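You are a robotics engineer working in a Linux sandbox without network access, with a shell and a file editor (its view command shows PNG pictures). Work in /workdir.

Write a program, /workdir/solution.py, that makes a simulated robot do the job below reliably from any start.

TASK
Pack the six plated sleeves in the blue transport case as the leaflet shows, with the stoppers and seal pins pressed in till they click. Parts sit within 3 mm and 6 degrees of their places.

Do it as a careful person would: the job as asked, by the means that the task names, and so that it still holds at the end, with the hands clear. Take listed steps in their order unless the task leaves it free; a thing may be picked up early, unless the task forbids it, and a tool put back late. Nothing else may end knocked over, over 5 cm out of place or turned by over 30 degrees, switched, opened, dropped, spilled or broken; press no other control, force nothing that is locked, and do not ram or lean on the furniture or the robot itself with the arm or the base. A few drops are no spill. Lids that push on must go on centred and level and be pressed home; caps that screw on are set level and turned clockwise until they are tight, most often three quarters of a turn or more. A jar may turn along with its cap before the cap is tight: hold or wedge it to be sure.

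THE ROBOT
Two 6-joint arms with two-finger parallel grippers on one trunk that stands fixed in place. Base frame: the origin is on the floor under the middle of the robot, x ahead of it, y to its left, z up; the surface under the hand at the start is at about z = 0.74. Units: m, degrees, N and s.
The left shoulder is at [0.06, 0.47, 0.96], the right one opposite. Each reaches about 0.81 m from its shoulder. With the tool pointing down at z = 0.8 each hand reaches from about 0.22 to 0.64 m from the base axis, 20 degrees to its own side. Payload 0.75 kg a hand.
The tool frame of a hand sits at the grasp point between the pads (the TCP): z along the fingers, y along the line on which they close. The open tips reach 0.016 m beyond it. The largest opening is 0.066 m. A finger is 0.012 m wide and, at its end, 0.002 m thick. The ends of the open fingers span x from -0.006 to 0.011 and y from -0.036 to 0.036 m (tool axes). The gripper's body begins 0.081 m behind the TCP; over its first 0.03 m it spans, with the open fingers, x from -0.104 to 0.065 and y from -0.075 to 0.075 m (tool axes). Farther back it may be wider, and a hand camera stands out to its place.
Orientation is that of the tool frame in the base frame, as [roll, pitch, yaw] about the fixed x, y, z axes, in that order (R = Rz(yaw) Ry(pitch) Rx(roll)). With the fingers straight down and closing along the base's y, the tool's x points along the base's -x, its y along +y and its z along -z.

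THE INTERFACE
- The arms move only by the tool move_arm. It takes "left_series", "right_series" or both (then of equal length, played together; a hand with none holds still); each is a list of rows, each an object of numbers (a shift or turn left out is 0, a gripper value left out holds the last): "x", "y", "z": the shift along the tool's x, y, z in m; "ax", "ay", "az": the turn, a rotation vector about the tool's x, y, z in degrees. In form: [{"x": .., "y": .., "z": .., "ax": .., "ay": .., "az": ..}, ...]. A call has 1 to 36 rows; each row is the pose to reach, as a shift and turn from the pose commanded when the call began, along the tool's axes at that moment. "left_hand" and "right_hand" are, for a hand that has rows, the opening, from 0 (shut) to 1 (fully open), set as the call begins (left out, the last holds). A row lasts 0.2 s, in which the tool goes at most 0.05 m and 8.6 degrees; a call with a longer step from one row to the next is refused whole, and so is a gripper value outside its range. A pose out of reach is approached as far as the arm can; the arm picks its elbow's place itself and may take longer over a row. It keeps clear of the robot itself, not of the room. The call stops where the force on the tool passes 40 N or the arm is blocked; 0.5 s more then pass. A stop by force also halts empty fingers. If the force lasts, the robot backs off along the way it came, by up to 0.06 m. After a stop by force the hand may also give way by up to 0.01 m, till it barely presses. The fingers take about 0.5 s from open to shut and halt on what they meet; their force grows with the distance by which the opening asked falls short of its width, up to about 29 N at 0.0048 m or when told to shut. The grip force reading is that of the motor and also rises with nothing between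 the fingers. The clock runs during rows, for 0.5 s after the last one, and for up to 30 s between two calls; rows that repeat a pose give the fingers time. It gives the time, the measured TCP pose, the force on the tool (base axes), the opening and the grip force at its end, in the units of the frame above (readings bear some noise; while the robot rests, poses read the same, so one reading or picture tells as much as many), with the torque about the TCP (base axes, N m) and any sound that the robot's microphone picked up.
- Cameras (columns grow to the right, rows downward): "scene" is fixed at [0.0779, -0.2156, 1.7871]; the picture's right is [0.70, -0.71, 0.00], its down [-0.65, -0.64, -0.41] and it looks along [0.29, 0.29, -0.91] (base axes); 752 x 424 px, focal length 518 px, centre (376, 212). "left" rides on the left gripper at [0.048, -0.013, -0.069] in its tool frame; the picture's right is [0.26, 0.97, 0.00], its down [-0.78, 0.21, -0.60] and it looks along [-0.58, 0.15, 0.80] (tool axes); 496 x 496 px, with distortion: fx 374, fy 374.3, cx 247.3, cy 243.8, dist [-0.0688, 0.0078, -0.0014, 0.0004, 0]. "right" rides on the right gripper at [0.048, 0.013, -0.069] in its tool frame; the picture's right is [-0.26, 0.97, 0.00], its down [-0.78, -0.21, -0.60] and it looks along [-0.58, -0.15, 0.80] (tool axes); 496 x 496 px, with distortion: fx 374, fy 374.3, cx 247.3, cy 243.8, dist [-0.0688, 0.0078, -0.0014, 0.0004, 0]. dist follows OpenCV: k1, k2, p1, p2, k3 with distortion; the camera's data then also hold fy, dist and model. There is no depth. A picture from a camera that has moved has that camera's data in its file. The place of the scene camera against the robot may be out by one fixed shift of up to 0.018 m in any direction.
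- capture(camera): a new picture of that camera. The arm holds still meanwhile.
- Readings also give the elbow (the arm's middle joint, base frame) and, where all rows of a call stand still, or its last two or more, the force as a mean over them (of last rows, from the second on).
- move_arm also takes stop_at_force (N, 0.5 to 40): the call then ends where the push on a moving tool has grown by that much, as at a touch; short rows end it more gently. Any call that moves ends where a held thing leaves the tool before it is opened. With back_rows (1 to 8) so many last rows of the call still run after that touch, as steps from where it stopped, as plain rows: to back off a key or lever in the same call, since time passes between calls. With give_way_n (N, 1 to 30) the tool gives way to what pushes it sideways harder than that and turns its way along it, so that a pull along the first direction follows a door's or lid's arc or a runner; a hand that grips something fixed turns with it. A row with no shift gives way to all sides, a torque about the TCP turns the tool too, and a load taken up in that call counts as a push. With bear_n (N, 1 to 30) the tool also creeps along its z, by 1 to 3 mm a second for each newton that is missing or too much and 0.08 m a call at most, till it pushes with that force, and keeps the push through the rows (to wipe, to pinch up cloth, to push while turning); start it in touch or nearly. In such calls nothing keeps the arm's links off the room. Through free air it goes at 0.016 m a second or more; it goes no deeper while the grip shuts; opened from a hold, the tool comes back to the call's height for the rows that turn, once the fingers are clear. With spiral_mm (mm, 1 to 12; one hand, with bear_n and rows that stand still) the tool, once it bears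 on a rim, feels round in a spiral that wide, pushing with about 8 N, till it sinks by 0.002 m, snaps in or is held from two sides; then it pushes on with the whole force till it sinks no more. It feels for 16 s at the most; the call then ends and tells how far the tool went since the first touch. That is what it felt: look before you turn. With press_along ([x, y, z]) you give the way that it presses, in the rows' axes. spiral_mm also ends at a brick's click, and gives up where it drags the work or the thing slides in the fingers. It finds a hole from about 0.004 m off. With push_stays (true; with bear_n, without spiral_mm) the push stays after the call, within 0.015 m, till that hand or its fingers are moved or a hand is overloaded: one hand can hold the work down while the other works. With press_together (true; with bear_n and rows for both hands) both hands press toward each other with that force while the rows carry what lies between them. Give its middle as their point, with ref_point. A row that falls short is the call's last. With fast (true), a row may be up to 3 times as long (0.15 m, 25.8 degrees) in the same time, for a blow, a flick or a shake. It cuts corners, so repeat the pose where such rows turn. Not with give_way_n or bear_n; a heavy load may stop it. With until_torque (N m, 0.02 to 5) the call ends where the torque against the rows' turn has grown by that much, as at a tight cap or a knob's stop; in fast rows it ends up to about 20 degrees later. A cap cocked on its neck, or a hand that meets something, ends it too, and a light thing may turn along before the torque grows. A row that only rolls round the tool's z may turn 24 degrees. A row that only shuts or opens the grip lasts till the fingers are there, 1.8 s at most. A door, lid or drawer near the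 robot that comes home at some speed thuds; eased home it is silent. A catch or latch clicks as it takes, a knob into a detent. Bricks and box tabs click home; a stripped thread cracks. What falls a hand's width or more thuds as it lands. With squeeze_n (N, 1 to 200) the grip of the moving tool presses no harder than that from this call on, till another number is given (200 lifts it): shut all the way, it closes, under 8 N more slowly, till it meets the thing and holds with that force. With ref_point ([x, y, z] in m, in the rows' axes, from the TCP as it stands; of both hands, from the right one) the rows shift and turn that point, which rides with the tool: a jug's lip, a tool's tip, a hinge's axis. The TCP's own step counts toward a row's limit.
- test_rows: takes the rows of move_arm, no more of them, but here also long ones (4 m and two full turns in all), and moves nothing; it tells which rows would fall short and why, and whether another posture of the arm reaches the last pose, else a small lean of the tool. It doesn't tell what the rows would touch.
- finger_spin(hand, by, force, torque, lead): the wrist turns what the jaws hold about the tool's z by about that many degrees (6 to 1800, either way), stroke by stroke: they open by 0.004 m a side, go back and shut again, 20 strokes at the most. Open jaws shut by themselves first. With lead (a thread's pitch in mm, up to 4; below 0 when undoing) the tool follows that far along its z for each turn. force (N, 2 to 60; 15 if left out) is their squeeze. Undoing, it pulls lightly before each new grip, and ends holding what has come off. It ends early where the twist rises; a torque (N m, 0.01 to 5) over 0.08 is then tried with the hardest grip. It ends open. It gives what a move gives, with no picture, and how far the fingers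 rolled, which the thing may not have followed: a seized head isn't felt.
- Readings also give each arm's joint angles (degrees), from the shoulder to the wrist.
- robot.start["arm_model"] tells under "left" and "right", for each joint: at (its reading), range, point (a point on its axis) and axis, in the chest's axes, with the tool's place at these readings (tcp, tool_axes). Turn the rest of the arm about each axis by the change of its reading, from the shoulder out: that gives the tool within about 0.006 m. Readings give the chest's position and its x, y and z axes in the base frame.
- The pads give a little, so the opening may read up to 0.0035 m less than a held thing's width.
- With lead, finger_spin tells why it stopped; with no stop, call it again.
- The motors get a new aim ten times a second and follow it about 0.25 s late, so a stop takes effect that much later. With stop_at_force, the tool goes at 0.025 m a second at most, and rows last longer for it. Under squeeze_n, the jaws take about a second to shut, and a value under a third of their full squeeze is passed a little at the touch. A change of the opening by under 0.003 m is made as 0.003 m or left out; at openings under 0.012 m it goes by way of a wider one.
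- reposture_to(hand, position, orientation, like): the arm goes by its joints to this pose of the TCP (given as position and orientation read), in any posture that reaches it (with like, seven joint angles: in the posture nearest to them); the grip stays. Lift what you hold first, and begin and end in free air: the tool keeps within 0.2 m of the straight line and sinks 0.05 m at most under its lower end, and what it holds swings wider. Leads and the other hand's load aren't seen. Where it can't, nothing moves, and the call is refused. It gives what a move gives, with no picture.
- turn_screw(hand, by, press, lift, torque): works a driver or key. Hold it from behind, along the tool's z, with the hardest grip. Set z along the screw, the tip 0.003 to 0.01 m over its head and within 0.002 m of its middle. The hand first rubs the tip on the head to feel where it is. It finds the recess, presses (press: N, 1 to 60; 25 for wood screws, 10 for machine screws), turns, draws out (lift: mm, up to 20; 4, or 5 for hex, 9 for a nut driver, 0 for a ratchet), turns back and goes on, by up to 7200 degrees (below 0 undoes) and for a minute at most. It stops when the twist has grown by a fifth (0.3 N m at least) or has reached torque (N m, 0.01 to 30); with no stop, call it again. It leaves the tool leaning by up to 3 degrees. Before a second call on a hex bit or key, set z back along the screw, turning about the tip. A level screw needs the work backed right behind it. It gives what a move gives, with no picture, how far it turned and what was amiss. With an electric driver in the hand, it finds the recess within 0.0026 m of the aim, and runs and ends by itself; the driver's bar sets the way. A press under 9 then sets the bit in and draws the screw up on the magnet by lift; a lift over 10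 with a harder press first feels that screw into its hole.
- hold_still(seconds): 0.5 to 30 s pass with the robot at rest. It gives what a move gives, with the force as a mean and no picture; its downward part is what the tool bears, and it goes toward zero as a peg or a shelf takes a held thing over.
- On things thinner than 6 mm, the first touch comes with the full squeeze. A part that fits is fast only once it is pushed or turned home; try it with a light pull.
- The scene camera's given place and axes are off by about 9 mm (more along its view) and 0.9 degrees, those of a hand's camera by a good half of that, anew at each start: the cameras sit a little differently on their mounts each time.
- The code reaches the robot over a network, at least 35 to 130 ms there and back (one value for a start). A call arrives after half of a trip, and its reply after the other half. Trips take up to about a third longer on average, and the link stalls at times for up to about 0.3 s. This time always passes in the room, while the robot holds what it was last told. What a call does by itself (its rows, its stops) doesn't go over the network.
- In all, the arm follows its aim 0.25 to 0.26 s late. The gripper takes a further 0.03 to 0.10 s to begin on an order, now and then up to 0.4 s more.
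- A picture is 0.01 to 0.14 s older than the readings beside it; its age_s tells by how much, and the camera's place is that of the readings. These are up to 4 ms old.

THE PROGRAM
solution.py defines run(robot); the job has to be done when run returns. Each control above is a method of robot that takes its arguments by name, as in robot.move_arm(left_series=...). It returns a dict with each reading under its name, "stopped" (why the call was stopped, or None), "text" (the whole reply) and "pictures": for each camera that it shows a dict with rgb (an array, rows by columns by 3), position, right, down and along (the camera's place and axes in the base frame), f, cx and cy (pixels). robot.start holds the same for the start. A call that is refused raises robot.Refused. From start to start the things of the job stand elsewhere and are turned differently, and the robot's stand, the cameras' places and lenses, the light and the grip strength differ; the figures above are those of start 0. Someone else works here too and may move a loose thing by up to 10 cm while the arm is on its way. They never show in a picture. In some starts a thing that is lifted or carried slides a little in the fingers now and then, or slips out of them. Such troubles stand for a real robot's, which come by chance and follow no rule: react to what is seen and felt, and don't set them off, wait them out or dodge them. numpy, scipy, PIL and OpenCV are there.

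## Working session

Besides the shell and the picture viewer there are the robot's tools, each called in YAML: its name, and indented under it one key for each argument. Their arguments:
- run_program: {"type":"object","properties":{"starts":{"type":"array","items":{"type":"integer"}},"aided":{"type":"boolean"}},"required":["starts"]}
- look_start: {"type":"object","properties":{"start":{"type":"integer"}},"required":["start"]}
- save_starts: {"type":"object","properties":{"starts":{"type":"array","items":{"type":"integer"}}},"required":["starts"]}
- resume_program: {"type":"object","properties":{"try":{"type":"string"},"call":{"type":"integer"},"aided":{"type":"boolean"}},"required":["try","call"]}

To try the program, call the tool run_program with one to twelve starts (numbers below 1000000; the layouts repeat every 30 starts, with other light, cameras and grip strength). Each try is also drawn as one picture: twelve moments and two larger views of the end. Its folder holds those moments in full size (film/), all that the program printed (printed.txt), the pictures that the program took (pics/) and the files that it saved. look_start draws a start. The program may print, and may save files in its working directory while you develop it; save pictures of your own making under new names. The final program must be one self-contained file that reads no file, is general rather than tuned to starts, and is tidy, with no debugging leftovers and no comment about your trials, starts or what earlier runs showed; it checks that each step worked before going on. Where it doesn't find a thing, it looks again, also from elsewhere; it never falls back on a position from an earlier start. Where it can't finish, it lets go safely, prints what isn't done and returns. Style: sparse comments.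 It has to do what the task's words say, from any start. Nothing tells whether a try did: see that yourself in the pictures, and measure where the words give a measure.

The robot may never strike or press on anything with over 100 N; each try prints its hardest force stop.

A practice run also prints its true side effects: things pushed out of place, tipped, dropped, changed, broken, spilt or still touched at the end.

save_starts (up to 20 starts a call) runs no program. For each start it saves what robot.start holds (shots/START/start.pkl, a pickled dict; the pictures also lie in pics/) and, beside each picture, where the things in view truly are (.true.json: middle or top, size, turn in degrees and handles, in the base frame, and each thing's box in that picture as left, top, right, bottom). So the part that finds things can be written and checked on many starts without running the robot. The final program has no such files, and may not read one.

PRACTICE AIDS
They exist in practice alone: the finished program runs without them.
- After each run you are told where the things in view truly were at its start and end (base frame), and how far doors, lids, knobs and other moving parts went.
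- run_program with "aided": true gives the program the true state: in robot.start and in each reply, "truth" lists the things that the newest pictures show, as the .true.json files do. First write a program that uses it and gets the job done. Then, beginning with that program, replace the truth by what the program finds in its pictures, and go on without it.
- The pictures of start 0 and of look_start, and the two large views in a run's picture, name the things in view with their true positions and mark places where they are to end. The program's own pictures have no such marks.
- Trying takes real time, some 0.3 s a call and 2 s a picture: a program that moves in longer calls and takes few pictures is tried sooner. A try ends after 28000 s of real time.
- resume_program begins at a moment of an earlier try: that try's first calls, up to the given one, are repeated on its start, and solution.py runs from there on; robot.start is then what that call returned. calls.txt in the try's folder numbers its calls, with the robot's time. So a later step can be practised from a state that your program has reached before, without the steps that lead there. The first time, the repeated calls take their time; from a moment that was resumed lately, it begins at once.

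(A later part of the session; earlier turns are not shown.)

```bash
cd /workdir; ls; wc -l src/*.py; cat mk.sh; cat src/a_geom.py src/b_arm.py
```

```text
__pycache__
calib.pkl
devtools.py
ed.py
hull.npy
jt.py
lagfit.py
lay.py
load.py
mk.sh
mkscenes.py
old
pics
runs
rv.py
sheet.py
shots
solution.py
src
start0
t10.py
t12.py
t13.py
v
   97 src/a_geom.py
  214 src/b_arm.py
   87 src/c_shapes.py
  292 src/d_vision.py
   75 src/dev.py
    4 src/e10.py
   16 src/e11.py
   74 src/e_space.py
  236 src/f_scene.py
  123 src/g_plan.py
  187 src/h_work.py
 1405 total
#!/bin/bash
# mk.sh [experiment [run call]]
cd /workdir/src; cat [a-z]_*.py ${1:+dev.py $1.py} > ../solution.py
if [ -n "$1" ]; then python3 - "$2" "$3" >> ../solution.py <<'PY'
import sys,glob,pickle,base64
if sys.argv[1]:
    a,*b=sys.argv[1].split('_')
    m=pickle.load(open(glob.glob('/workdir/runs/%03d_*%s'%(int(a),'start'+b[0] if b else ''))[0]+'/log.pkl','rb'))['marks']; n=int(sys.argv[2])
    print('RESUME=(%d,%r)'%(n,base64.b64encode(pickle.dumps(m[n],2)).decode()))
else: print('RESUME=None')
PY
fi
python3 -m py_compile ../solution.py
"""Packs the plated sleeves into the transport case, step by step as the leaflet shows."""
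import functools
import heapq

import cv2
import numpy as np
from scipy.optimize import least_squares
from scipy.spatial import ConvexHull
from scipy.spatial.transform import Rotation

TABLE = 0.74
MM = 0.001
norm = np.linalg.norm


class Trouble(Exception):
    """A step could not be done."""


# ---------------------------------------------------------------- geometry

def pose(R=np.eye(3), p=(0, 0, 0)):
    R, p = np.asarray(R, float), np.asarray(p, float)
    T = np.zeros(np.broadcast_shapes(R.shape[:-2], p.shape[:-1]) + (4, 4))
    T[..., :3, :3], T[..., :3, 3], T[..., 3, 3] = R, p, 1
    return T


def shift(x=0, y=0, z=0):
    return pose(p=np.stack(np.broadcast_arrays(x, y, z), -1))


def turn(axis, degrees):
    a = np.radians(degrees)
    i, j = {'x': (1, 2), 'y': (2, 0), 'z': (0, 1)}[axis]
    T = np.tile(np.eye(4), np.shape(a) + (1, 1))
    T[..., i, i] = T[..., j, j] = np.cos(a)
    T[..., j, i], T[..., i, j] = np.sin(a), -np.sin(a)
    return T


def inv(T):
    R = np.swapaxes(T[..., :3, :3], -1, -2)
    return pose(R, -(R @ T[..., :3, 3:])[..., 0])


def apply(T, X):
    X = np.asarray(X, float)
    if X.ndim == 1:
        return T[..., :3, :3] @ X + T[..., :3, 3]
    return X @ np.swapaxes(T[..., :3, :3], -1, -2) + T[..., None, :3, 3]


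def twist(x):
    x = np.asarray(x, float)
    return pose(Rotation.from_rotvec(x[..., 3:]).as_matrix(), x[..., :3])


def untwist(T):
    return np.concatenate([T[..., :3, 3], Rotation.from_matrix(T[..., :3, :3]).as_rotvec()], -1)


def adjoint(T):
    A = np.kron(np.eye(2), T[:3, :3])
    A[:3, 3:] = np.cross(T[:3, 3], T[:3, :3].T).T
    return A


def spread(mm, degrees):
    """Covariance of a pose from its standard deviations."""
    return np.diag(np.r_[np.broadcast_to(mm, 3) * MM, np.radians(np.broadcast_to(degrees, 3))] ** 2)


def on_table(x, y, yaw=0, z=0):
    return shift(x, y, TABLE + z) @ turn('z', yaw)


def yaw_of(T):
    return np.degrees(np.arctan2(T[..., 1, 0], T[..., 0, 0]))


def lean_of(T):
    return np.degrees(np.arccos(np.clip(T[..., 2, 2], -1, 1)))


def wrap(degrees, period=360):
    return (degrees + period / 2) % period - period / 2


def grid(*axes):
    return [a.ravel() for a in np.meshgrid(*axes, indexing='ij')]


def aim(azimuth, tilt):
    """Tool pointing down, then swung by tilt towards azimuth, its camera behind."""
    return turn('z', azimuth) @ turn('y', 180 - np.asarray(tilt, float))


# ---------------------------------------------------------------- arms

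LIMITS = np.array([[-170, 170], [-60, 68], [20, 160], [-105, 105], [14, 122], [-170, 170]], float)
STIFFNESS = np.array([0.75, 2.0, 2.0, 0.43, 0.8, 0.2])
FRICTION = np.array([0.11, 0.69, 0.28, 0.07, 0.07, 0.03])
OPENING = 0.066


class Arm:
    """Kinematics, calibration and friction-compensated motion of one arm."""

    def __init__(self, robot, side):
        self.robot, self.side = robot, side
        self.sign = 1 if side == 'left' else -1
        model = robot.start['arm_model'][side]
        points = np.array(model['point'])
        self.shoulder = points[1] + robot.start['chest position']
        upper = points[3] - points[1]
        self.upper = norm(upper)
        self.crank = np.degrees(np.arctan2(norm(upper[:2]), upper[2])) - model['at'][1]
        self.fore, self.hand = norm(points[5] - points[3]), norm(points[5] - model['tcp'])
        self.note(robot.start)
        self.given_mount = inv(self.fk(self.q)) @ camera_pose(robot.start['pictures'][side])
        self.mount = self.given_mount
        self.calibrate(np.zeros(21))
        self.lag = np.array([-FRICTION, FRICTION])
        self.load, self.grasp, self.woods, self.parked, self.clicks = None, None, [], False, 0
        self.command, self.in_step = self.q + self.droop(self.q), False

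    def calibrate(self, x):
        self.calibration, self.offset, self.flex = x, x[:6], x[18:]
        self.flange = twist(x[6:12])
        self.base = shift(*self.shoulder) @ twist(x[12:18]) @ shift(*-self.shoulder)

    def frames(self, q):
        q = np.moveaxis(np.asarray(q, float), -1, 0)
        f1 = shift(*self.shoulder) @ turn('z', q[0])
        f2 = f1 @ turn('y', q[1] + self.crank)
        f3 = f2 @ shift(z=self.upper) @ turn('y', q[2] - self.crank - 90)
        f4 = f3 @ shift(self.fore) @ turn('x', q[3])
        f5 = f4 @ turn('y', q[4])
        return f1, f2, f3, f4, f5, f5 @ turn('x', q[5]) @ shift(self.hand) @ turn('y', 90)

    def fk(self, q):
        return self.frames(q)[5]

    def ik(self, T):
        w = T[..., :3, 3] - self.hand * T[..., :3, 2] - self.shoulder
        r, d = norm(w[..., :2], axis=-1), norm(w, axis=-1)
        a, b = self.upper, self.fore
        bend = np.arccos(np.clip((d * d - a * a - b * b) / (2 * a * b), -1, 1))
        rise = np.arctan2(r, w[..., 2]) - np.arctan2(b * np.sin(bend), a + b * np.cos(bend))
        q1, q2, q3 = np.degrees([np.arctan2(w[..., 1], w[..., 0]), rise, bend])
        q2, q3 = q2 - self.crank, q3 + self.crank
        W = inv(turn('z', q1) @ turn('y', q2 + q3 - 90)) @ T @ turn('y', -90)
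        wrist = np.degrees([np.arctan2(W[..., 1, 0], -W[..., 2, 0]), np.arccos(np.clip(W[..., 0, 0], -1, 1)),
                            np.arctan2(W[..., 0, 1], W[..., 0, 2])])
        return np.stack([q1, q2, q3, *wrist], -1)

    def sag(self, q):
        error = np.zeros(np.shape(q)) + self.offset
        pitch = np.radians(np.cumsum(np.asarray(q)[..., [1, 2, 4]], -1))
        error[..., [1, 2, 4]] += self.flex * (np.sin(pitch) - [0.5, 0.9, 0.2])
        return error

    def tool(self, q=None):
        q = self.q if q is None else q
        return self.base @ self.fk(q + self.sag(q)) @ self.flange

    def joints(self, T):
        q = self.ik(inv(self.base) @ T @ inv(self.flange))
        return q - self.sag(q - self.offset)

    def within_reach(self, T):
        """Joint angles for poses, drawn towards the shoulder where they lie too far."""
        wrist = T[..., :3, 3] - self.hand * T[..., :3, 2] - self.shoulder
        limit = np.sqrt(np.maximum((self.upper + self.fore - 0.0025) ** 2 - wrist[..., 2] ** 2, 0))
        excess = np.maximum(1 - limit / norm(wrist[..., :2], axis=-1), 0)
        return np.clip(self.joints(shift(-wrist[..., 0] * excess, -wrist[..., 1] * excess) @ T), *LIMITS.T)

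    def jacobian(self, q, point):
        """Motion of a point of the tool, in m and rad per rad."""
        frames = self.frames(q)
        axes = np.array([f[:3, k] for f, k in zip(frames, (2, 1, 1, 0, 1, 2))])
        at = apply(frames[5], point)
        return np.vstack([np.cross(axes, at - np.array([f[:3, 3] for f in frames])).T, axes.T])

    @staticmethod
    def slack(q):
        return np.minimum(q - LIMITS[:, 0], LIMITS[:, 1] - q).min(-1)

    def note(self, reply):
        get = lambda name: reply[f'{self.side}_{name}']
        R = Rotation.from_euler('xyz', get('orientation'), degrees=True).as_matrix()
        self.q = self.ik(pose(R, get('position')))
        self.width, self.squeeze = get('grip_width'), get('grasp_force')
        self.force, self.text = np.array(get('ft_force')), reply['text']

    def droop(self, q):
        """The lead that the joints need to bear the arm and its load."""
        weight = self.load.shape.weight if self.load else 0
        own = np.array([0, -0.41 - 1.2 * np.sin(np.radians(q[1] + self.crank)), -0.44, 0, -0.09, -0.12])
        return own + weight * self.jacobian(q, (0, 0, 0))[2] / STIFFNESS

    def sync(self):
        """Gives the controller an absolute aim, so that its relative rows are known exactly."""
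        T = self.fk(self.command)
        try:
            reply = self.robot.reposture_to(hand=self.side, position=T[:3, 3].tolist(), like=np.insert(self.command, 2, 0).tolist(),
                                            orientation=Rotation.from_matrix(T[:3, :3]).as_euler('xyz', degrees=True).tolist())
        except self.robot.Refused:
            return
        self.note(reply)
        self.in_step = not reply['stopped']

    def send(self, commands, width=None, **options):
        """Plays commanded joint angles as rows; tells whether all of them ran."""
        rows, last = [], self.command
        for q in commands:
            fine = self.fk(np.linspace(last, q, 9))
            step = 8 * norm(untwist(inv(fine[:-1]) @ fine[1:]).reshape(8, 2, 3), axis=2).max(0)
            n = int(max(step[0] / 0.046, np.degrees(step[1]) / 8, abs(q - last).max() / 12)) + 1
            rows += list(np.linspace(last, q, n + 1)[1:])
            last = q
        if width is not None:
            options[f'{self.side}_hand'] = float(np.clip(width / OPENING, 0, 1))
        while rows:
            steps = untwist(inv(self.fk(self.command)) @ self.fk(rows[:36]))
            steps[:, 3:] = np.degrees(steps[:, 3:])
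            n = max(1, int(np.cumprod(norm(steps[:, 3:], axis=1) < 150).sum()))
            series = [dict(zip(('x', 'y', 'z', 'ax', 'ay', 'az'), s.tolist())) for s in steps[:n]]
            reply = self.robot.move_arm(**{f'{self.side}_series': series}, **options)
            self.note(reply)
            self.clicks += 'click' in reply['text'].lower()
            self.command, rows = rows[n - 1], rows[n:]
            if reply['stopped'] or 'out of reach' in reply['text']:
                self.command, self.in_step = self.q + self.droop(self.q), False
                return False
        return True

    def follow(self, path, rest=2, learn=True, **options):
        """Runs through joint angles, leading each joint by its friction lag."""
        before, last, lead = self.q, self.q, self.command - self.q - self.droop(self.q)
        commands, way = [], np.zeros(6)
        for q in path:
            moves = abs(q - last) > 0.03
            way = np.where(moves, np.sign(q - last), way)
            lead = np.where(moves, np.where(way > 0, self.lag[1], self.lag[0]), lead)
            last = np.where(moves, q, last)
            commands.append(last + lead + self.droop(last))
        # A slight roll before the end makes the controller take even the smallest step.
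        done = self.send(commands[:-1] + [commands[-1] + [0, 0, 0, 0, 0, 1.2]] + commands[-1:] * rest, **options)
        if done and learn:
            miss = np.where(way != 0, last - self.q, 0)
            slid = (way * (self.q - before) > 0.08) | (abs(last - before) > 1) | (way * miss > 0)
            self.lag += np.clip(miss * slid, -0.5, 0.5) * np.where([way < 0, way > 0], 0.4, 0.15)
        return done

    def line(self, T, step=0.012, **options):
        """Straight move of the tool."""
        here = self.tool()
        d = untwist(inv(here) @ T)
        n = int(max(norm(d[:3]) / step, np.degrees(norm(d[3:])) / (step * 200))) + 1
        return self.follow(self.joints(here @ twist(np.outer(ease(n), d))), **options)

    def settle(self, T, point=(0, 0, 0.012), mm=(0.4, 0.4, 1.0), degrees=0.6, tries=6):
        """Nudges the joints till a point of the tool and its turn are where T has them."""
        scale = np.r_[np.array(mm) * MM, [np.radians(degrees)] * 3]
        for k in range(tries + 1):
            here = self.tool()
            error = np.r_[apply(T, point) - apply(here, point), untwist(T @ inv(here))[3:]] / scale
            if abs(error).max() < 1 or k == tries:
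                break
            J = self.jacobian(self.q, point) * np.radians(1) / scale[:, None]
            cost = np.array([8, 12, 8, 1, 1, 1.]) ** 2 / max(1, abs(error).max() / 3) ** 2
            dq = np.linalg.solve(J.T @ J + np.diag(cost), J.T @ error)
            idle = abs(dq) < [0.06, 0.1, 0.08, 0.04, 0.04, 0.1]
            dq = np.linalg.solve(J.T @ J + np.diag(cost + idle * 1e6), J.T @ error)
            if not self.follow([self.q + dq]):
                break
        return abs(error).max()

    def press(self, point, most):
        """Pushes a point of the tool straight down, harder step by step, till something clicks."""
        start, clicks, trim = self.tool(), self.clicks, np.zeros(6)
        for force in np.arange(2, most + 1, 2.5):
            wanted = self.joints(shift(z=apply(self.tool(), point)[2] - apply(start, point)[2]) @ start)
            trim += 0.7 * (wanted - self.q)
            load = -force * self.jacobian(self.q, point)[2] / STIFFNESS
            lead = self.droop(self.q) + self.lag.mean(0) + np.clip(load * 4, -1, 1) * (self.lag[1] - self.lag[0]) / 2
            done = self.send([np.clip(wanted + lead + load + trim, *LIMITS.T)] * 2)
            dbg('      press', force, (apply(self.tool(), point) - apply(start, point)) * 1e3, np.degrees(untwist(self.tool() @ inv(start))[3:]), 'trim', trim, 'F', self.force, self.width, self.clicks - clicks)
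            if self.clicks > clicks or not done:
                break
        self.send(np.linspace(self.command, self.q + self.droop(self.q), 5)[1:])
        return self.clicks > clicks

    def grip(self, width, **options):
        return self.send([self.command] * 2, width, **options)


def ease(n):
    """n or a few more fractions that rise gently from 0 to 1."""
    if n < 3:
        return np.arange(1, n + 1) / n
    speed = np.cumsum(np.r_[0.35, 0.7, np.ones(n - 1), 0.7, 0.35, 0.12])
    return speed / speed[-1]


def camera_pose(picture):
    axes = np.array([picture['right'], picture['down'], picture['along']]).T
    return pose(Rotation.from_matrix(axes).as_matrix(), picture['position'])
```

```bash
cd /workdir; cat src/c_shapes.py src/d_vision.py
```

```text
# ---------------------------------------------------------------- shapes (given in mm)

def box(x, y, z):
    """Corners of a box; a single number is a half-width."""
    return np.array(grid(*[(-a, a) if np.isscalar(a) else a for a in (x, y, z)]), float).T


def lathe(*profile, sides=40):
    a = (np.arange(sides) + 0.5) * 2 * np.pi / sides
    return np.vstack([np.c_[r * np.cos(a), r * np.sin(a), np.full(sides, z)] for r, z in profile])


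def mirrored(solid, axis):
    return [solid, solid * np.where(np.arange(3) == axis, -1, 1)]


class Shape:
    """Convex solids: those that show the shape's colour, and plain ones that only hide and collide."""

    def __init__(self, name, colour, solids, plain=(), weight=0):
        self.name, self.colour, self.weight = name, colour, weight
        self.solids, self.plain = [s * MM for s in solids], [s * MM for s in plain]
        self.planes = [np.unique(ConvexHull(s).equations.round(6), axis=0) for s in self.solids + self.plain]
        self.corners = np.vstack(self.solids + self.plain)
        self.centre = (self.corners.min(0) + self.corners.max(0)) / 2
        self.radius = norm(self.corners - self.centre, axis=1).max()


class Part:
    def __init__(self, shape, where):
        self.shape, self.pose = shape, where
        self.seat, self.patches = None, None

    @property
    def centre(self):
        return apply(self.pose, self.shape.centre)

    @property
    def packed(self):
        return self.seat is not None


def finger_solids(width):
    blade = np.vstack([box((-1.4, 8.8), (0, 1.7), (16,)), box((-21.3, 20.7), (5.7, 26.2), (-40.5,))])
    knuckle = lathe((9.5, 7), (9.5, 26), sides=20)[:, [0, 2, 1]] + [19.5, 0, -51]
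    root = box((-26, 22), (6.5, 27), (-62, -41))
    return [s for solid in (blade, knuckle, root) for s in mirrored(solid * MM + [0, width * 0.505, 0], 1)]


CASE = Shape('case', 'blue', [
    box(68.7, 46.2, (0, 3)),
    *mirrored(np.vstack([box((66, 69), 44.6, (0, 34.8)), box((66, 67.15), 44.5, (40,))]), 0),
    *mirrored(np.vstack([box(66.9, (43.5, 46.4), (0, 34.8)), box(66.9, (43.5, 44.5), (40,))]), 1),
    *mirrored(box((66, 68.7), 46.2, (0, 20)), 0),
    *mirrored(box((68, 73), 46.45, (16.7, 19.7)), 0), *mirrored(box(69, (46, 50.6), (16.7, 19.7)), 1),
    *mirrored(box((68, 109), 11.6, (0, 20)), 0)], weight=1)
LONG = Shape('long divider', 'white', [
    *mirrored(np.vstack([box((24.5, 65.5), 1.5, (0, 31)), box((26.4, 65.5), 1.5, (34,))]), 0),
    np.vstack([box(20.5, 1.5, (0, 31)), box(18.6, 1.5, (34,))]), box(65.5, 1.5, (0, 17))])
SHORT = Shape('short divider', 'white', [
    *mirrored(np.vstack([box((2, 43), 1.5, (3, 34)), box((3.9, 43), 1.5, (0,))]), 0), box(43, 1.5, (17, 34))])
SLEEVE = Shape('sleeve', 'gold', [lathe((16.3, 0), (17.05, 0.7), (17.05, 57.4), (16.4, 58))], weight=0.7)
STOPPER = Shape('stopper', 'green', [lathe((9.7, 0), (10.3, 2), (10.3, 10.5)), lathe((15.05, 10.5), (15.05, 11.6)),
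                                     lathe((6.7, 11.6), (6.7, 25.3), (6, 26))])
HOOD = Shape('hood', 'blue', [box(34.4, 7.1, (65.3, 87.8)), *mirrored(box((73, 109.3), 11.6, (0, 3.7)), 0),
                              *mirrored(box((73, 75), 11.6, (0, 18)), 0)], [box(73.2, 50.3, (0, 64.5))], weight=0.8)
PIN = Shape('seal pin', 'red', [lathe((8.95, 15), (8.95, 31.4), (7, 33.1), sides=12), lathe((2.2, 0), (3.9, 1.8), (3.9, 15))])
RACK = Shape('rack', 'brown', [box(75.1, 50.1, (0, 18))])
BLOCK = Shape('pin block', 'brown', [box(40, 15, (0, 20))])
LEAFLET = Shape('leaflet', 'white', [np.vstack([box((0, 130), 210, (0,)), box((115, 130), 210, (265,))])])


def resting(shape, *turns, yaws=(0,)):
    """Poses in which a shape stands on z = 0."""
    return [turn('z', yaw) @ shift(z=-apply(T, shape.corners)[:, 2].min()) @ T for T in turns for yaw in yaws]


UPRIGHT, ON_SIDE = np.eye(4), turn('y', 90)
for kind in (CASE, HOOD, RACK, BLOCK):
    kind.rests = resting(kind, UPRIGHT, yaws=range(0, 180, 10))
for kind in (LONG, SHORT):
    kind.rests = resting(kind, turn('x', 90), yaws=range(0, 360, 15))
SLEEVE.rests = resting(SLEEVE, UPRIGHT)
STOPPER.rests = resting(STOPPER, UPRIGHT)
PIN.rests = resting(PIN, ON_SIDE, yaws=range(0, 360, 20))


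# ---------------------------------------------------------------- pictures

COLOURS = {
    'blue': lambda u, v, light: (v - 0.5 * u - 0.66) / 0.15,
    'green': lambda u, v, light: np.minimum(-u - 0.36, 0.35 - v) / 0.15,
    'red': lambda u, v, light: (u - 0.45) / 0.15,
    'gold': lambda u, v, light: np.minimum(-v - 1.6 * u - 0.13, u + 0.3) / 0.08,
    'brown': lambda u, v, light: np.min([u - 0.055, 0.4 - u, (v + 1.6 * u + 0.1) / 2], 0) / 0.035,
    'black': lambda u, v, light: (0.6 - light) / 0.1,
    'white': lambda u, v, light: np.min([v - 0.11, 0.66 - v + 0.5 * u, 0.05 - u, (light - 0.42) / 2], 0) / 0.07,
}
BORDER = 14


def sample(image, uv):
    uv = uv.astype(np.float32)
    return cv2.remap(image, uv[..., 0], uv[..., 1], cv2.INTER_LINEAR)


def chroma(rgb):
    logs = np.log(np.maximum(rgb, 0) + 4)
    return logs[..., 0] - logs[..., 1], logs[..., 2] - logs[..., 1]


def wood_colour(image):
    """Chroma and brightness of the table top in a picture that shows much of it."""
    pixels = image[::3, ::3].reshape(-1, 3)
    pixels = pixels[pixels.max(1) > 60]
    uv = np.array(chroma(pixels)).T
    counts, us, vs = np.histogram2d(*uv.T, (18, 22), [[-0.02, 0.34], [-0.58, -0.14]])
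    i, j = np.unravel_index(cv2.GaussianBlur(counts, (0, 0), 1).argmax(), counts.shape)
    near = norm(uv - [us[i] + 0.01, vs[j] + 0.01], axis=1) < 0.06
    return np.r_[np.median(uv[near], 0), np.median(pixels[near, 1])] if near.sum() > 1500 else None


class View:
    """An undistorted picture of a hand camera."""

    def __init__(self, arm, picture, of_fingers=False):
        self.arm = arm
        self.q = arm.ik(camera_pose(picture) @ inv(arm.given_mount))
        self.focal = np.array([picture['f'], picture['fy']])
        self.middle = np.array([picture['cx'], picture['cy']]) + BORDER
        K = np.array([[picture['f'], 0, picture['cx']], [0, picture['fy'], picture['cy']], [0, 0, 1]])
        rows, columns = picture['rgb'].shape[:2]
        mx, my = cv2.initUndistortRectifyMap(K, np.array(picture['dist'], float), None, K + np.outer([BORDER, BORDER, 0], [0, 0, 1]),
                                             (columns + 2 * BORDER, rows + 2 * BORDER), cv2.CV_32FC1)
        self.image = cv2.GaussianBlur(cv2.remap(picture['rgb'], mx, my, cv2.INTER_CUBIC).astype(np.float32), (0, 0), 0.7)
        self.free = ((mx > 1) & (my > 1) & (mx < columns - 2) & (my < rows - 2)).astype(np.float32)
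        if not of_fingers:
            self.free[cv2.dilate(self.paint(finger_solids(arm.width), inv(arm.mount)), np.ones((9, 9))) > 0] = 0
        wood = wood_colour(self.image)
        if wood is not None:
            arm.woods.append(wood)
        self.update()

    def update(self):
        self.pose = self.arm.tool(self.q) @ self.arm.mount
        self.from_world = inv(self.pose)

    def pixels(self, C):
        return C[..., :2] / np.maximum(C[..., 2:], 1e-3) * self.focal + self.middle

    def ground(self, uv, z):
        ray = self.pose[:3, :3] @ np.r_[(uv - self.middle) / self.focal, 1]
        return self.pose[:3, 3] + ray * (z - self.pose[2, 3]) / min(ray[2], -0.05)

    def paint(self, solids, T, scale=1):
        mask = np.zeros(self.free[::scale, ::scale].shape, np.uint8)
        for solid in solids:
            uv = np.clip(self.pixels(apply(T, solid)) / scale, -2e4, 2e4)
            cv2.fillConvexPoly(mask, cv2.convexHull(np.round(uv * 16).astype(np.int32)), 1, shift=4)
        return mask

    def score(self, colour, rgb):
        """From -1 to 1: how surely these pixels have that colour."""
        wood = np.median(self.arm.woods, 0)
        u, v = chroma(rgb)
        return np.clip(COLOURS[colour](u - wood[0], v - wood[1], rgb[..., 1] / wood[2]), -1, 1)

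    def contour(self, shape, T, step=4):
        """Points of the shape on its outline, and the outline's normals in the picture."""
        hulls, points, normals, owners = [], [], [], []
        for solid in shape.solids:
            C = apply(T, solid)
            if C[:, 2].min() < 0.008:
                continue
            uv = self.pixels(C)
            i = cv2.convexHull(uv.astype(np.float32), returnPoints=False)[:, 0]
            j = np.roll(i, -1)
            length = norm(uv[j] - uv[i], axis=1) + 1e-9
            n = (uv[j] - uv[i])[:, ::-1] * [1, -1] / length[:, None]
            n *= np.sign((n * (uv[i] - uv[i].mean(0))).sum())
            run = np.r_[0, np.cumsum(length)]
            t = np.arange(step / 2, run[-1], step)
            e = np.searchsorted(run, t) - 1
            a = (t - run[e]) / length[e]
            a = a * C[i[e], 2] / (a * C[i[e], 2] + (1 - a) * C[j[e], 2])
            points.append(solid[i[e]] + (solid[j[e]] - solid[i[e]]) * a[:, None])
            normals.append(n[e])
            owners.append(np.full(len(e), len(hulls)))
            hulls.append((n, (n * uv[i]).sum(1)))
        if not hulls:
            return np.zeros((0, 3)), np.zeros((0, 2))
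        X, N, owner = map(np.concatenate, (points, normals, owners))
        uv = self.pixels(apply(T, X))
        keep = self.shows(uv)
        X, N, owner, outside = X[keep], N[keep], owner[keep], (uv + 2 * N)[keep]
        keep = np.ones(len(X), bool)
        for k, (n, d) in enumerate(hulls):
            keep &= (owner == k) | ((outside @ n.T - d).max(1) > 0)
        return X[keep], N[keep]

    def shows(self, uv):
        i = np.clip(np.round(uv), 0, np.array(self.free.shape[::-1]) - 1).astype(int)
        return self.free[i[..., 1], i[..., 0]] * (i > 0).all(-1) > 0

    def covered(self, part):
        solids = [s for s in part.shape.solids + part.shape.plain if apply(self.from_world @ part.pose, s)[:, 2].max() > 0.02]
        return cv2.dilate(self.paint(solids, self.from_world @ part.pose, 2), np.ones((5, 5))) > 0

    def guess(self, shape, rest, uv, area, signed):
        """Slides a resting pose over a patch: how well it matches, and where."""
        middle = apply(rest, shape.solids[0].mean(0))
        at = self.ground(uv, TABLE + middle[2])
        if not in_area(at):
            return None
        for _ in range(2):
            mask = self.paint(shape.solids, self.from_world @ shift(*(at - middle)) @ rest, 2)
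            if not 0.15 < area / max(mask.sum(), 1) < 5:
                return None
            template = 2.0 * mask - cv2.dilate(mask, np.ones((7, 7)))
            x, y, w, h = cv2.boundingRect((template != 0).astype(np.uint8))
            r = int(0.45 * max(w, h))
            window = np.pad(signed, r)[y:y + h + 2 * r, x:x + w + 2 * r]
            match = cv2.matchTemplate(window, template[y:y + h, x:x + w].astype(np.float32), cv2.TM_CCORR)
            uv = uv + 2 * (np.array(np.unravel_index(match.argmax(), match.shape))[::-1] - r)
            at = self.ground(uv, TABLE + middle[2])
        return (match.max(), shift(*(at - middle)) @ rest) if in_area(at) else None

    def edges(self, shape, where, others, reach):
        """Outline points with a colour edge nearby: points, normals, edge places and the number sought."""
        T = self.from_world @ where
        X, N = self.contour(shape, T)
        eye, P = self.pose[:3, 3], apply(where, X)
        keep = ~hidden(apply(inv(where), eye), X, shape.planes[len(shape.solids):], -0.0006)
        lone = keep.copy()
        for other in others:
            in_line = blocks(other, eye, eye + (P - eye) * 3, 0.0012)
            if in_line.any():
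                keep &= ~(in_line if other.shape.colour == shape.colour else blocks(other, eye, P, 0.0012))
                lone &= ~in_line | (other.shape.colour == 'blue')
        X, N, lone = X[keep], N[keep], lone[keep]
        if len(X) < 4:
            return X[:0], N[:0], np.zeros(0), 0
        uv, t = self.pixels(apply(T, X)), np.arange(-reach - 4, reach + 5)
        at = uv[:, None] + N[:, None] * t[:, None]
        rgb = sum(sample(self.image, at + k * N[:, None, ::-1] * [1, -1]) for k in (-1.2, 0, 1.2)) / 3
        windows = np.lib.stride_tricks.sliding_window_view
        free = windows(sample(self.free, at) > 0.99, 8, 1).all(2)
        steps = windows(self.score(shape.colour, rgb), 8, 1) @ np.repeat([1., -1.], 4) * free
        if shape.colour in ('gold', 'white'):
            against_case = windows(self.score('blue', rgb), 8, 1) @ np.repeat([-1., 1.], 4) * free
            steps = np.maximum(steps, against_case * lone[:, None])
        k, row = np.argmax(steps - 0.06 * abs(t[3:-4] + 0.5), 1), np.arange(len(X))
        good = steps[row, k] > 4.2
        run = rgb[row[:, None], k[:, None] + np.arange(8)]
        inner, outer = run[:, :2].mean(1), run[:, -2:].mean(1)
        d = inner - outer - 0.7 * (inner - outer).mean(1, keepdims=True)
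        share = ((run - outer[:, None]) * d[:, None]).sum(2) / (((inner - outer) * d).sum(1)[:, None] + 1e-6)
        edge = (N * uv).sum(1) + t[k] + np.clip(share, -0.3, 1.3).sum(1) - 0.5
        return X[good], N[good], edge[good], int((good | free[:, reach]).sum())


def in_area(point):
    return 0.2 < point[0] < 0.85 and abs(point[1]) < 0.68


def hidden(eye, ends, solids, margin):
    """Which lines of sight pass through any of the solids, given by their planes."""
    out = np.zeros(len(ends), bool)
    for planes in solids:
        a = planes[:, :3] @ eye + planes[:, 3] - margin
        b = ends @ planes[:, :3].T + planes[:, 3] - margin
        t = a / np.where(a == b, 1e-12, a - b)
        enter = np.where(a > 0, np.where(b < 0, t, 2), 0).max(1)
        out |= enter < np.where((b > 0) & (a <= 0), t, 1).min(1)
    return out


def blocks(part, eye, ends, margin):
    rays, towards = ends - eye, part.centre - eye
    t = np.clip(rays @ towards / (rays * rays).sum(1), 0, 1)
    near = norm(rays * t[:, None] - towards, axis=1) < part.shape.radius + margin
    if near.any():
        back = inv(part.pose)
        near[near] = hidden(apply(back, eye), apply(back, ends[near]), part.shape.planes, margin)
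    return near


class Fit:
    """Pose of a shape whose outline matches the views; doubt is the prior's covariance in the given frame."""

    def __init__(self, shape, where, views, others, frame, doubt, reaches=(16, 8, 4, 3), view_doubt=spread(0.3, 0.1)):
        x, local, prior = np.zeros(6), inv(frame) @ where, np.linalg.inv(doubt)
        for reach in reaches:
            found = [view.edges(shape, frame @ twist(x) @ local, others, reach) for view in views]
            sigma = max(reach / 4, 0.6)
            for _ in range(4):
                H, g, misses, moved = prior.copy(), prior @ x, [], twist(x) @ local
                for view, (X, N, edge, _) in zip(views, found):
                    T, P = view.from_world @ frame, apply(moved, X)
                    C = apply(T, P)
                    miss, pull = (N * view.pixels(C)).sum(1) - edge, N * view.focal
                    slope = np.c_[pull, -(pull * C[:, :2]).sum(1) / C[:, 2]] / C[:, 2:] @ T[:3, :3]
                    J = np.c_[slope, np.cross(P, slope)]
                    weighted = J.T * 0.2 / (sigma ** 2 + miss ** 2)
                    soften = np.linalg.inv(np.eye(6) + weighted @ J @ view_doubt)
                    H, g = H + soften @ weighted @ J, g + soften @ weighted @ miss
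                    misses.append(miss)
                x = untwist(twist(-np.linalg.solve(H, g)) @ twist(x))
        self.pose, self.change, self.doubt = frame @ twist(x) @ local, x, np.linalg.inv(H)
        self.information = H - prior
        self.sought = sum(f[3] for f in found)
        self.hits = int((abs(np.concatenate(misses)) < 1.3).sum())
        self.share = self.hits / max(self.sought, 1)


def search(shape, views, known, verify):
    """Yields parts for patches of the shape's colour that no known part explains."""
    for view in views:
        signed = (view.score(shape.colour, view.image) * view.free)[::2, ::2].astype(np.float32)
        for part in known:
            signed[view.covered(part)] = 0
        patches = cv2.morphologyEx((signed > 0.3).astype(np.uint8), cv2.MORPH_OPEN, np.ones((2, 2)))
        _, labels, stats, middles = cv2.connectedComponentsWithStats(patches)
        for k in 1 + np.argsort(-stats[1:, 4])[:12]:
            if stats[k, 4] < 12 or signed[labels == k].mean() < 0.3:
                continue
            guesses = [view.guess(shape, rest, 2 * middles[k], stats[k, 4], signed) for rest in shape.rests]
            guesses = sorted((g for g in guesses if g), key=lambda g: -g[0])[:4]
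            fits = [verify(view, where) for score, where in guesses if score > 0.8 * guesses[0][0]]
            if any(fits):
                part = Part(shape, max((f for f in fits if f), key=lambda f: f.hits - 0.5 * f.sought).pose)
                signed[view.covered(part)] = 0
                yield part


# ---------------------------------------------------------------- calibration

CALIBRATION_DOUBT = np.r_[0.8, 0.8, 0.8, 2.5, 2.5, 2.5, [0.0012] * 3, 0.004, 0.009, 0.004, [0.002] * 3, [0.003] * 3, [0.3] * 3]


def calibrate(arms, sightings, places):
    """Fits both arms' errors and the case's places (x, y, yaw) to sightings of the case."""
    def misses(z):
        out = [z[:42] / np.tile(CALIBRATION_DOUBT, 2)]
        cases = on_table(*z[42:].reshape(-1, 3).T)
        for arm, x in zip(arms, z[:42].reshape(2, -1)):
            arm.calibrate(x)
            mine = [s[1:] for s in sightings if s[0] is arm]
            if mine:
                q, place, seen, weight = map(np.array, zip(*mine))
                error = untwist(inv(arm.tool(q) @ arm.mount @ seen) @ cases[place])
                error = (weight @ error[..., None])[..., 0]
                out.append((error / (1 + (error ** 2).sum(1, keepdims=True) / 25) ** 0.25).ravel())
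        return np.concatenate(out)

    scale = np.r_[CALIBRATION_DOUBT, CALIBRATION_DOUBT, np.tile([0.01, 0.01, 2], len(places))]
    start = np.r_[arms[0].calibration, arms[1].calibration, np.ravel(places)]
    best = least_squares(lambda z: misses(z * scale), start / scale, method='lm', xtol=1e-5, ftol=1e-5).x * scale
    return best[42:].reshape(-1, 3).tolist(), misses(best)[42:]


def sighting(view, fit, place):
    soft = fit.information @ np.linalg.inv(np.eye(6) + spread(0.25, 0.12) @ fit.information)
    values, vectors = np.linalg.eigh((soft + soft.T) / 2)
    return view.arm, view.q, place, view.from_world @ fit.pose, np.sqrt(np.maximum(values, 0))[:, None] * vectors.T


def find_mount(arm, views):
    """Fits the camera's place on the hand to the outline of the fingers."""
    doubt = spread((6, 6, 10), 0.5)
    for k, (view, width) in enumerate(views + views):
        fingers = Shape('fingers', 'black', [s / MM for s in finger_solids(width)[:4]])
        fit = Fit(fingers, view.pose @ inv(arm.mount), [view], [], view.pose, doubt,
                  (48, 24, 12, 6, 3) if k == 0 else (12, 6, 3), spread(0.15, 0.03))
        if fit.hits > 60:
            arm.mount, doubt = inv(fit.pose) @ view.pose, fit.doubt
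    return doubt[0, 0] < MM ** 2
```

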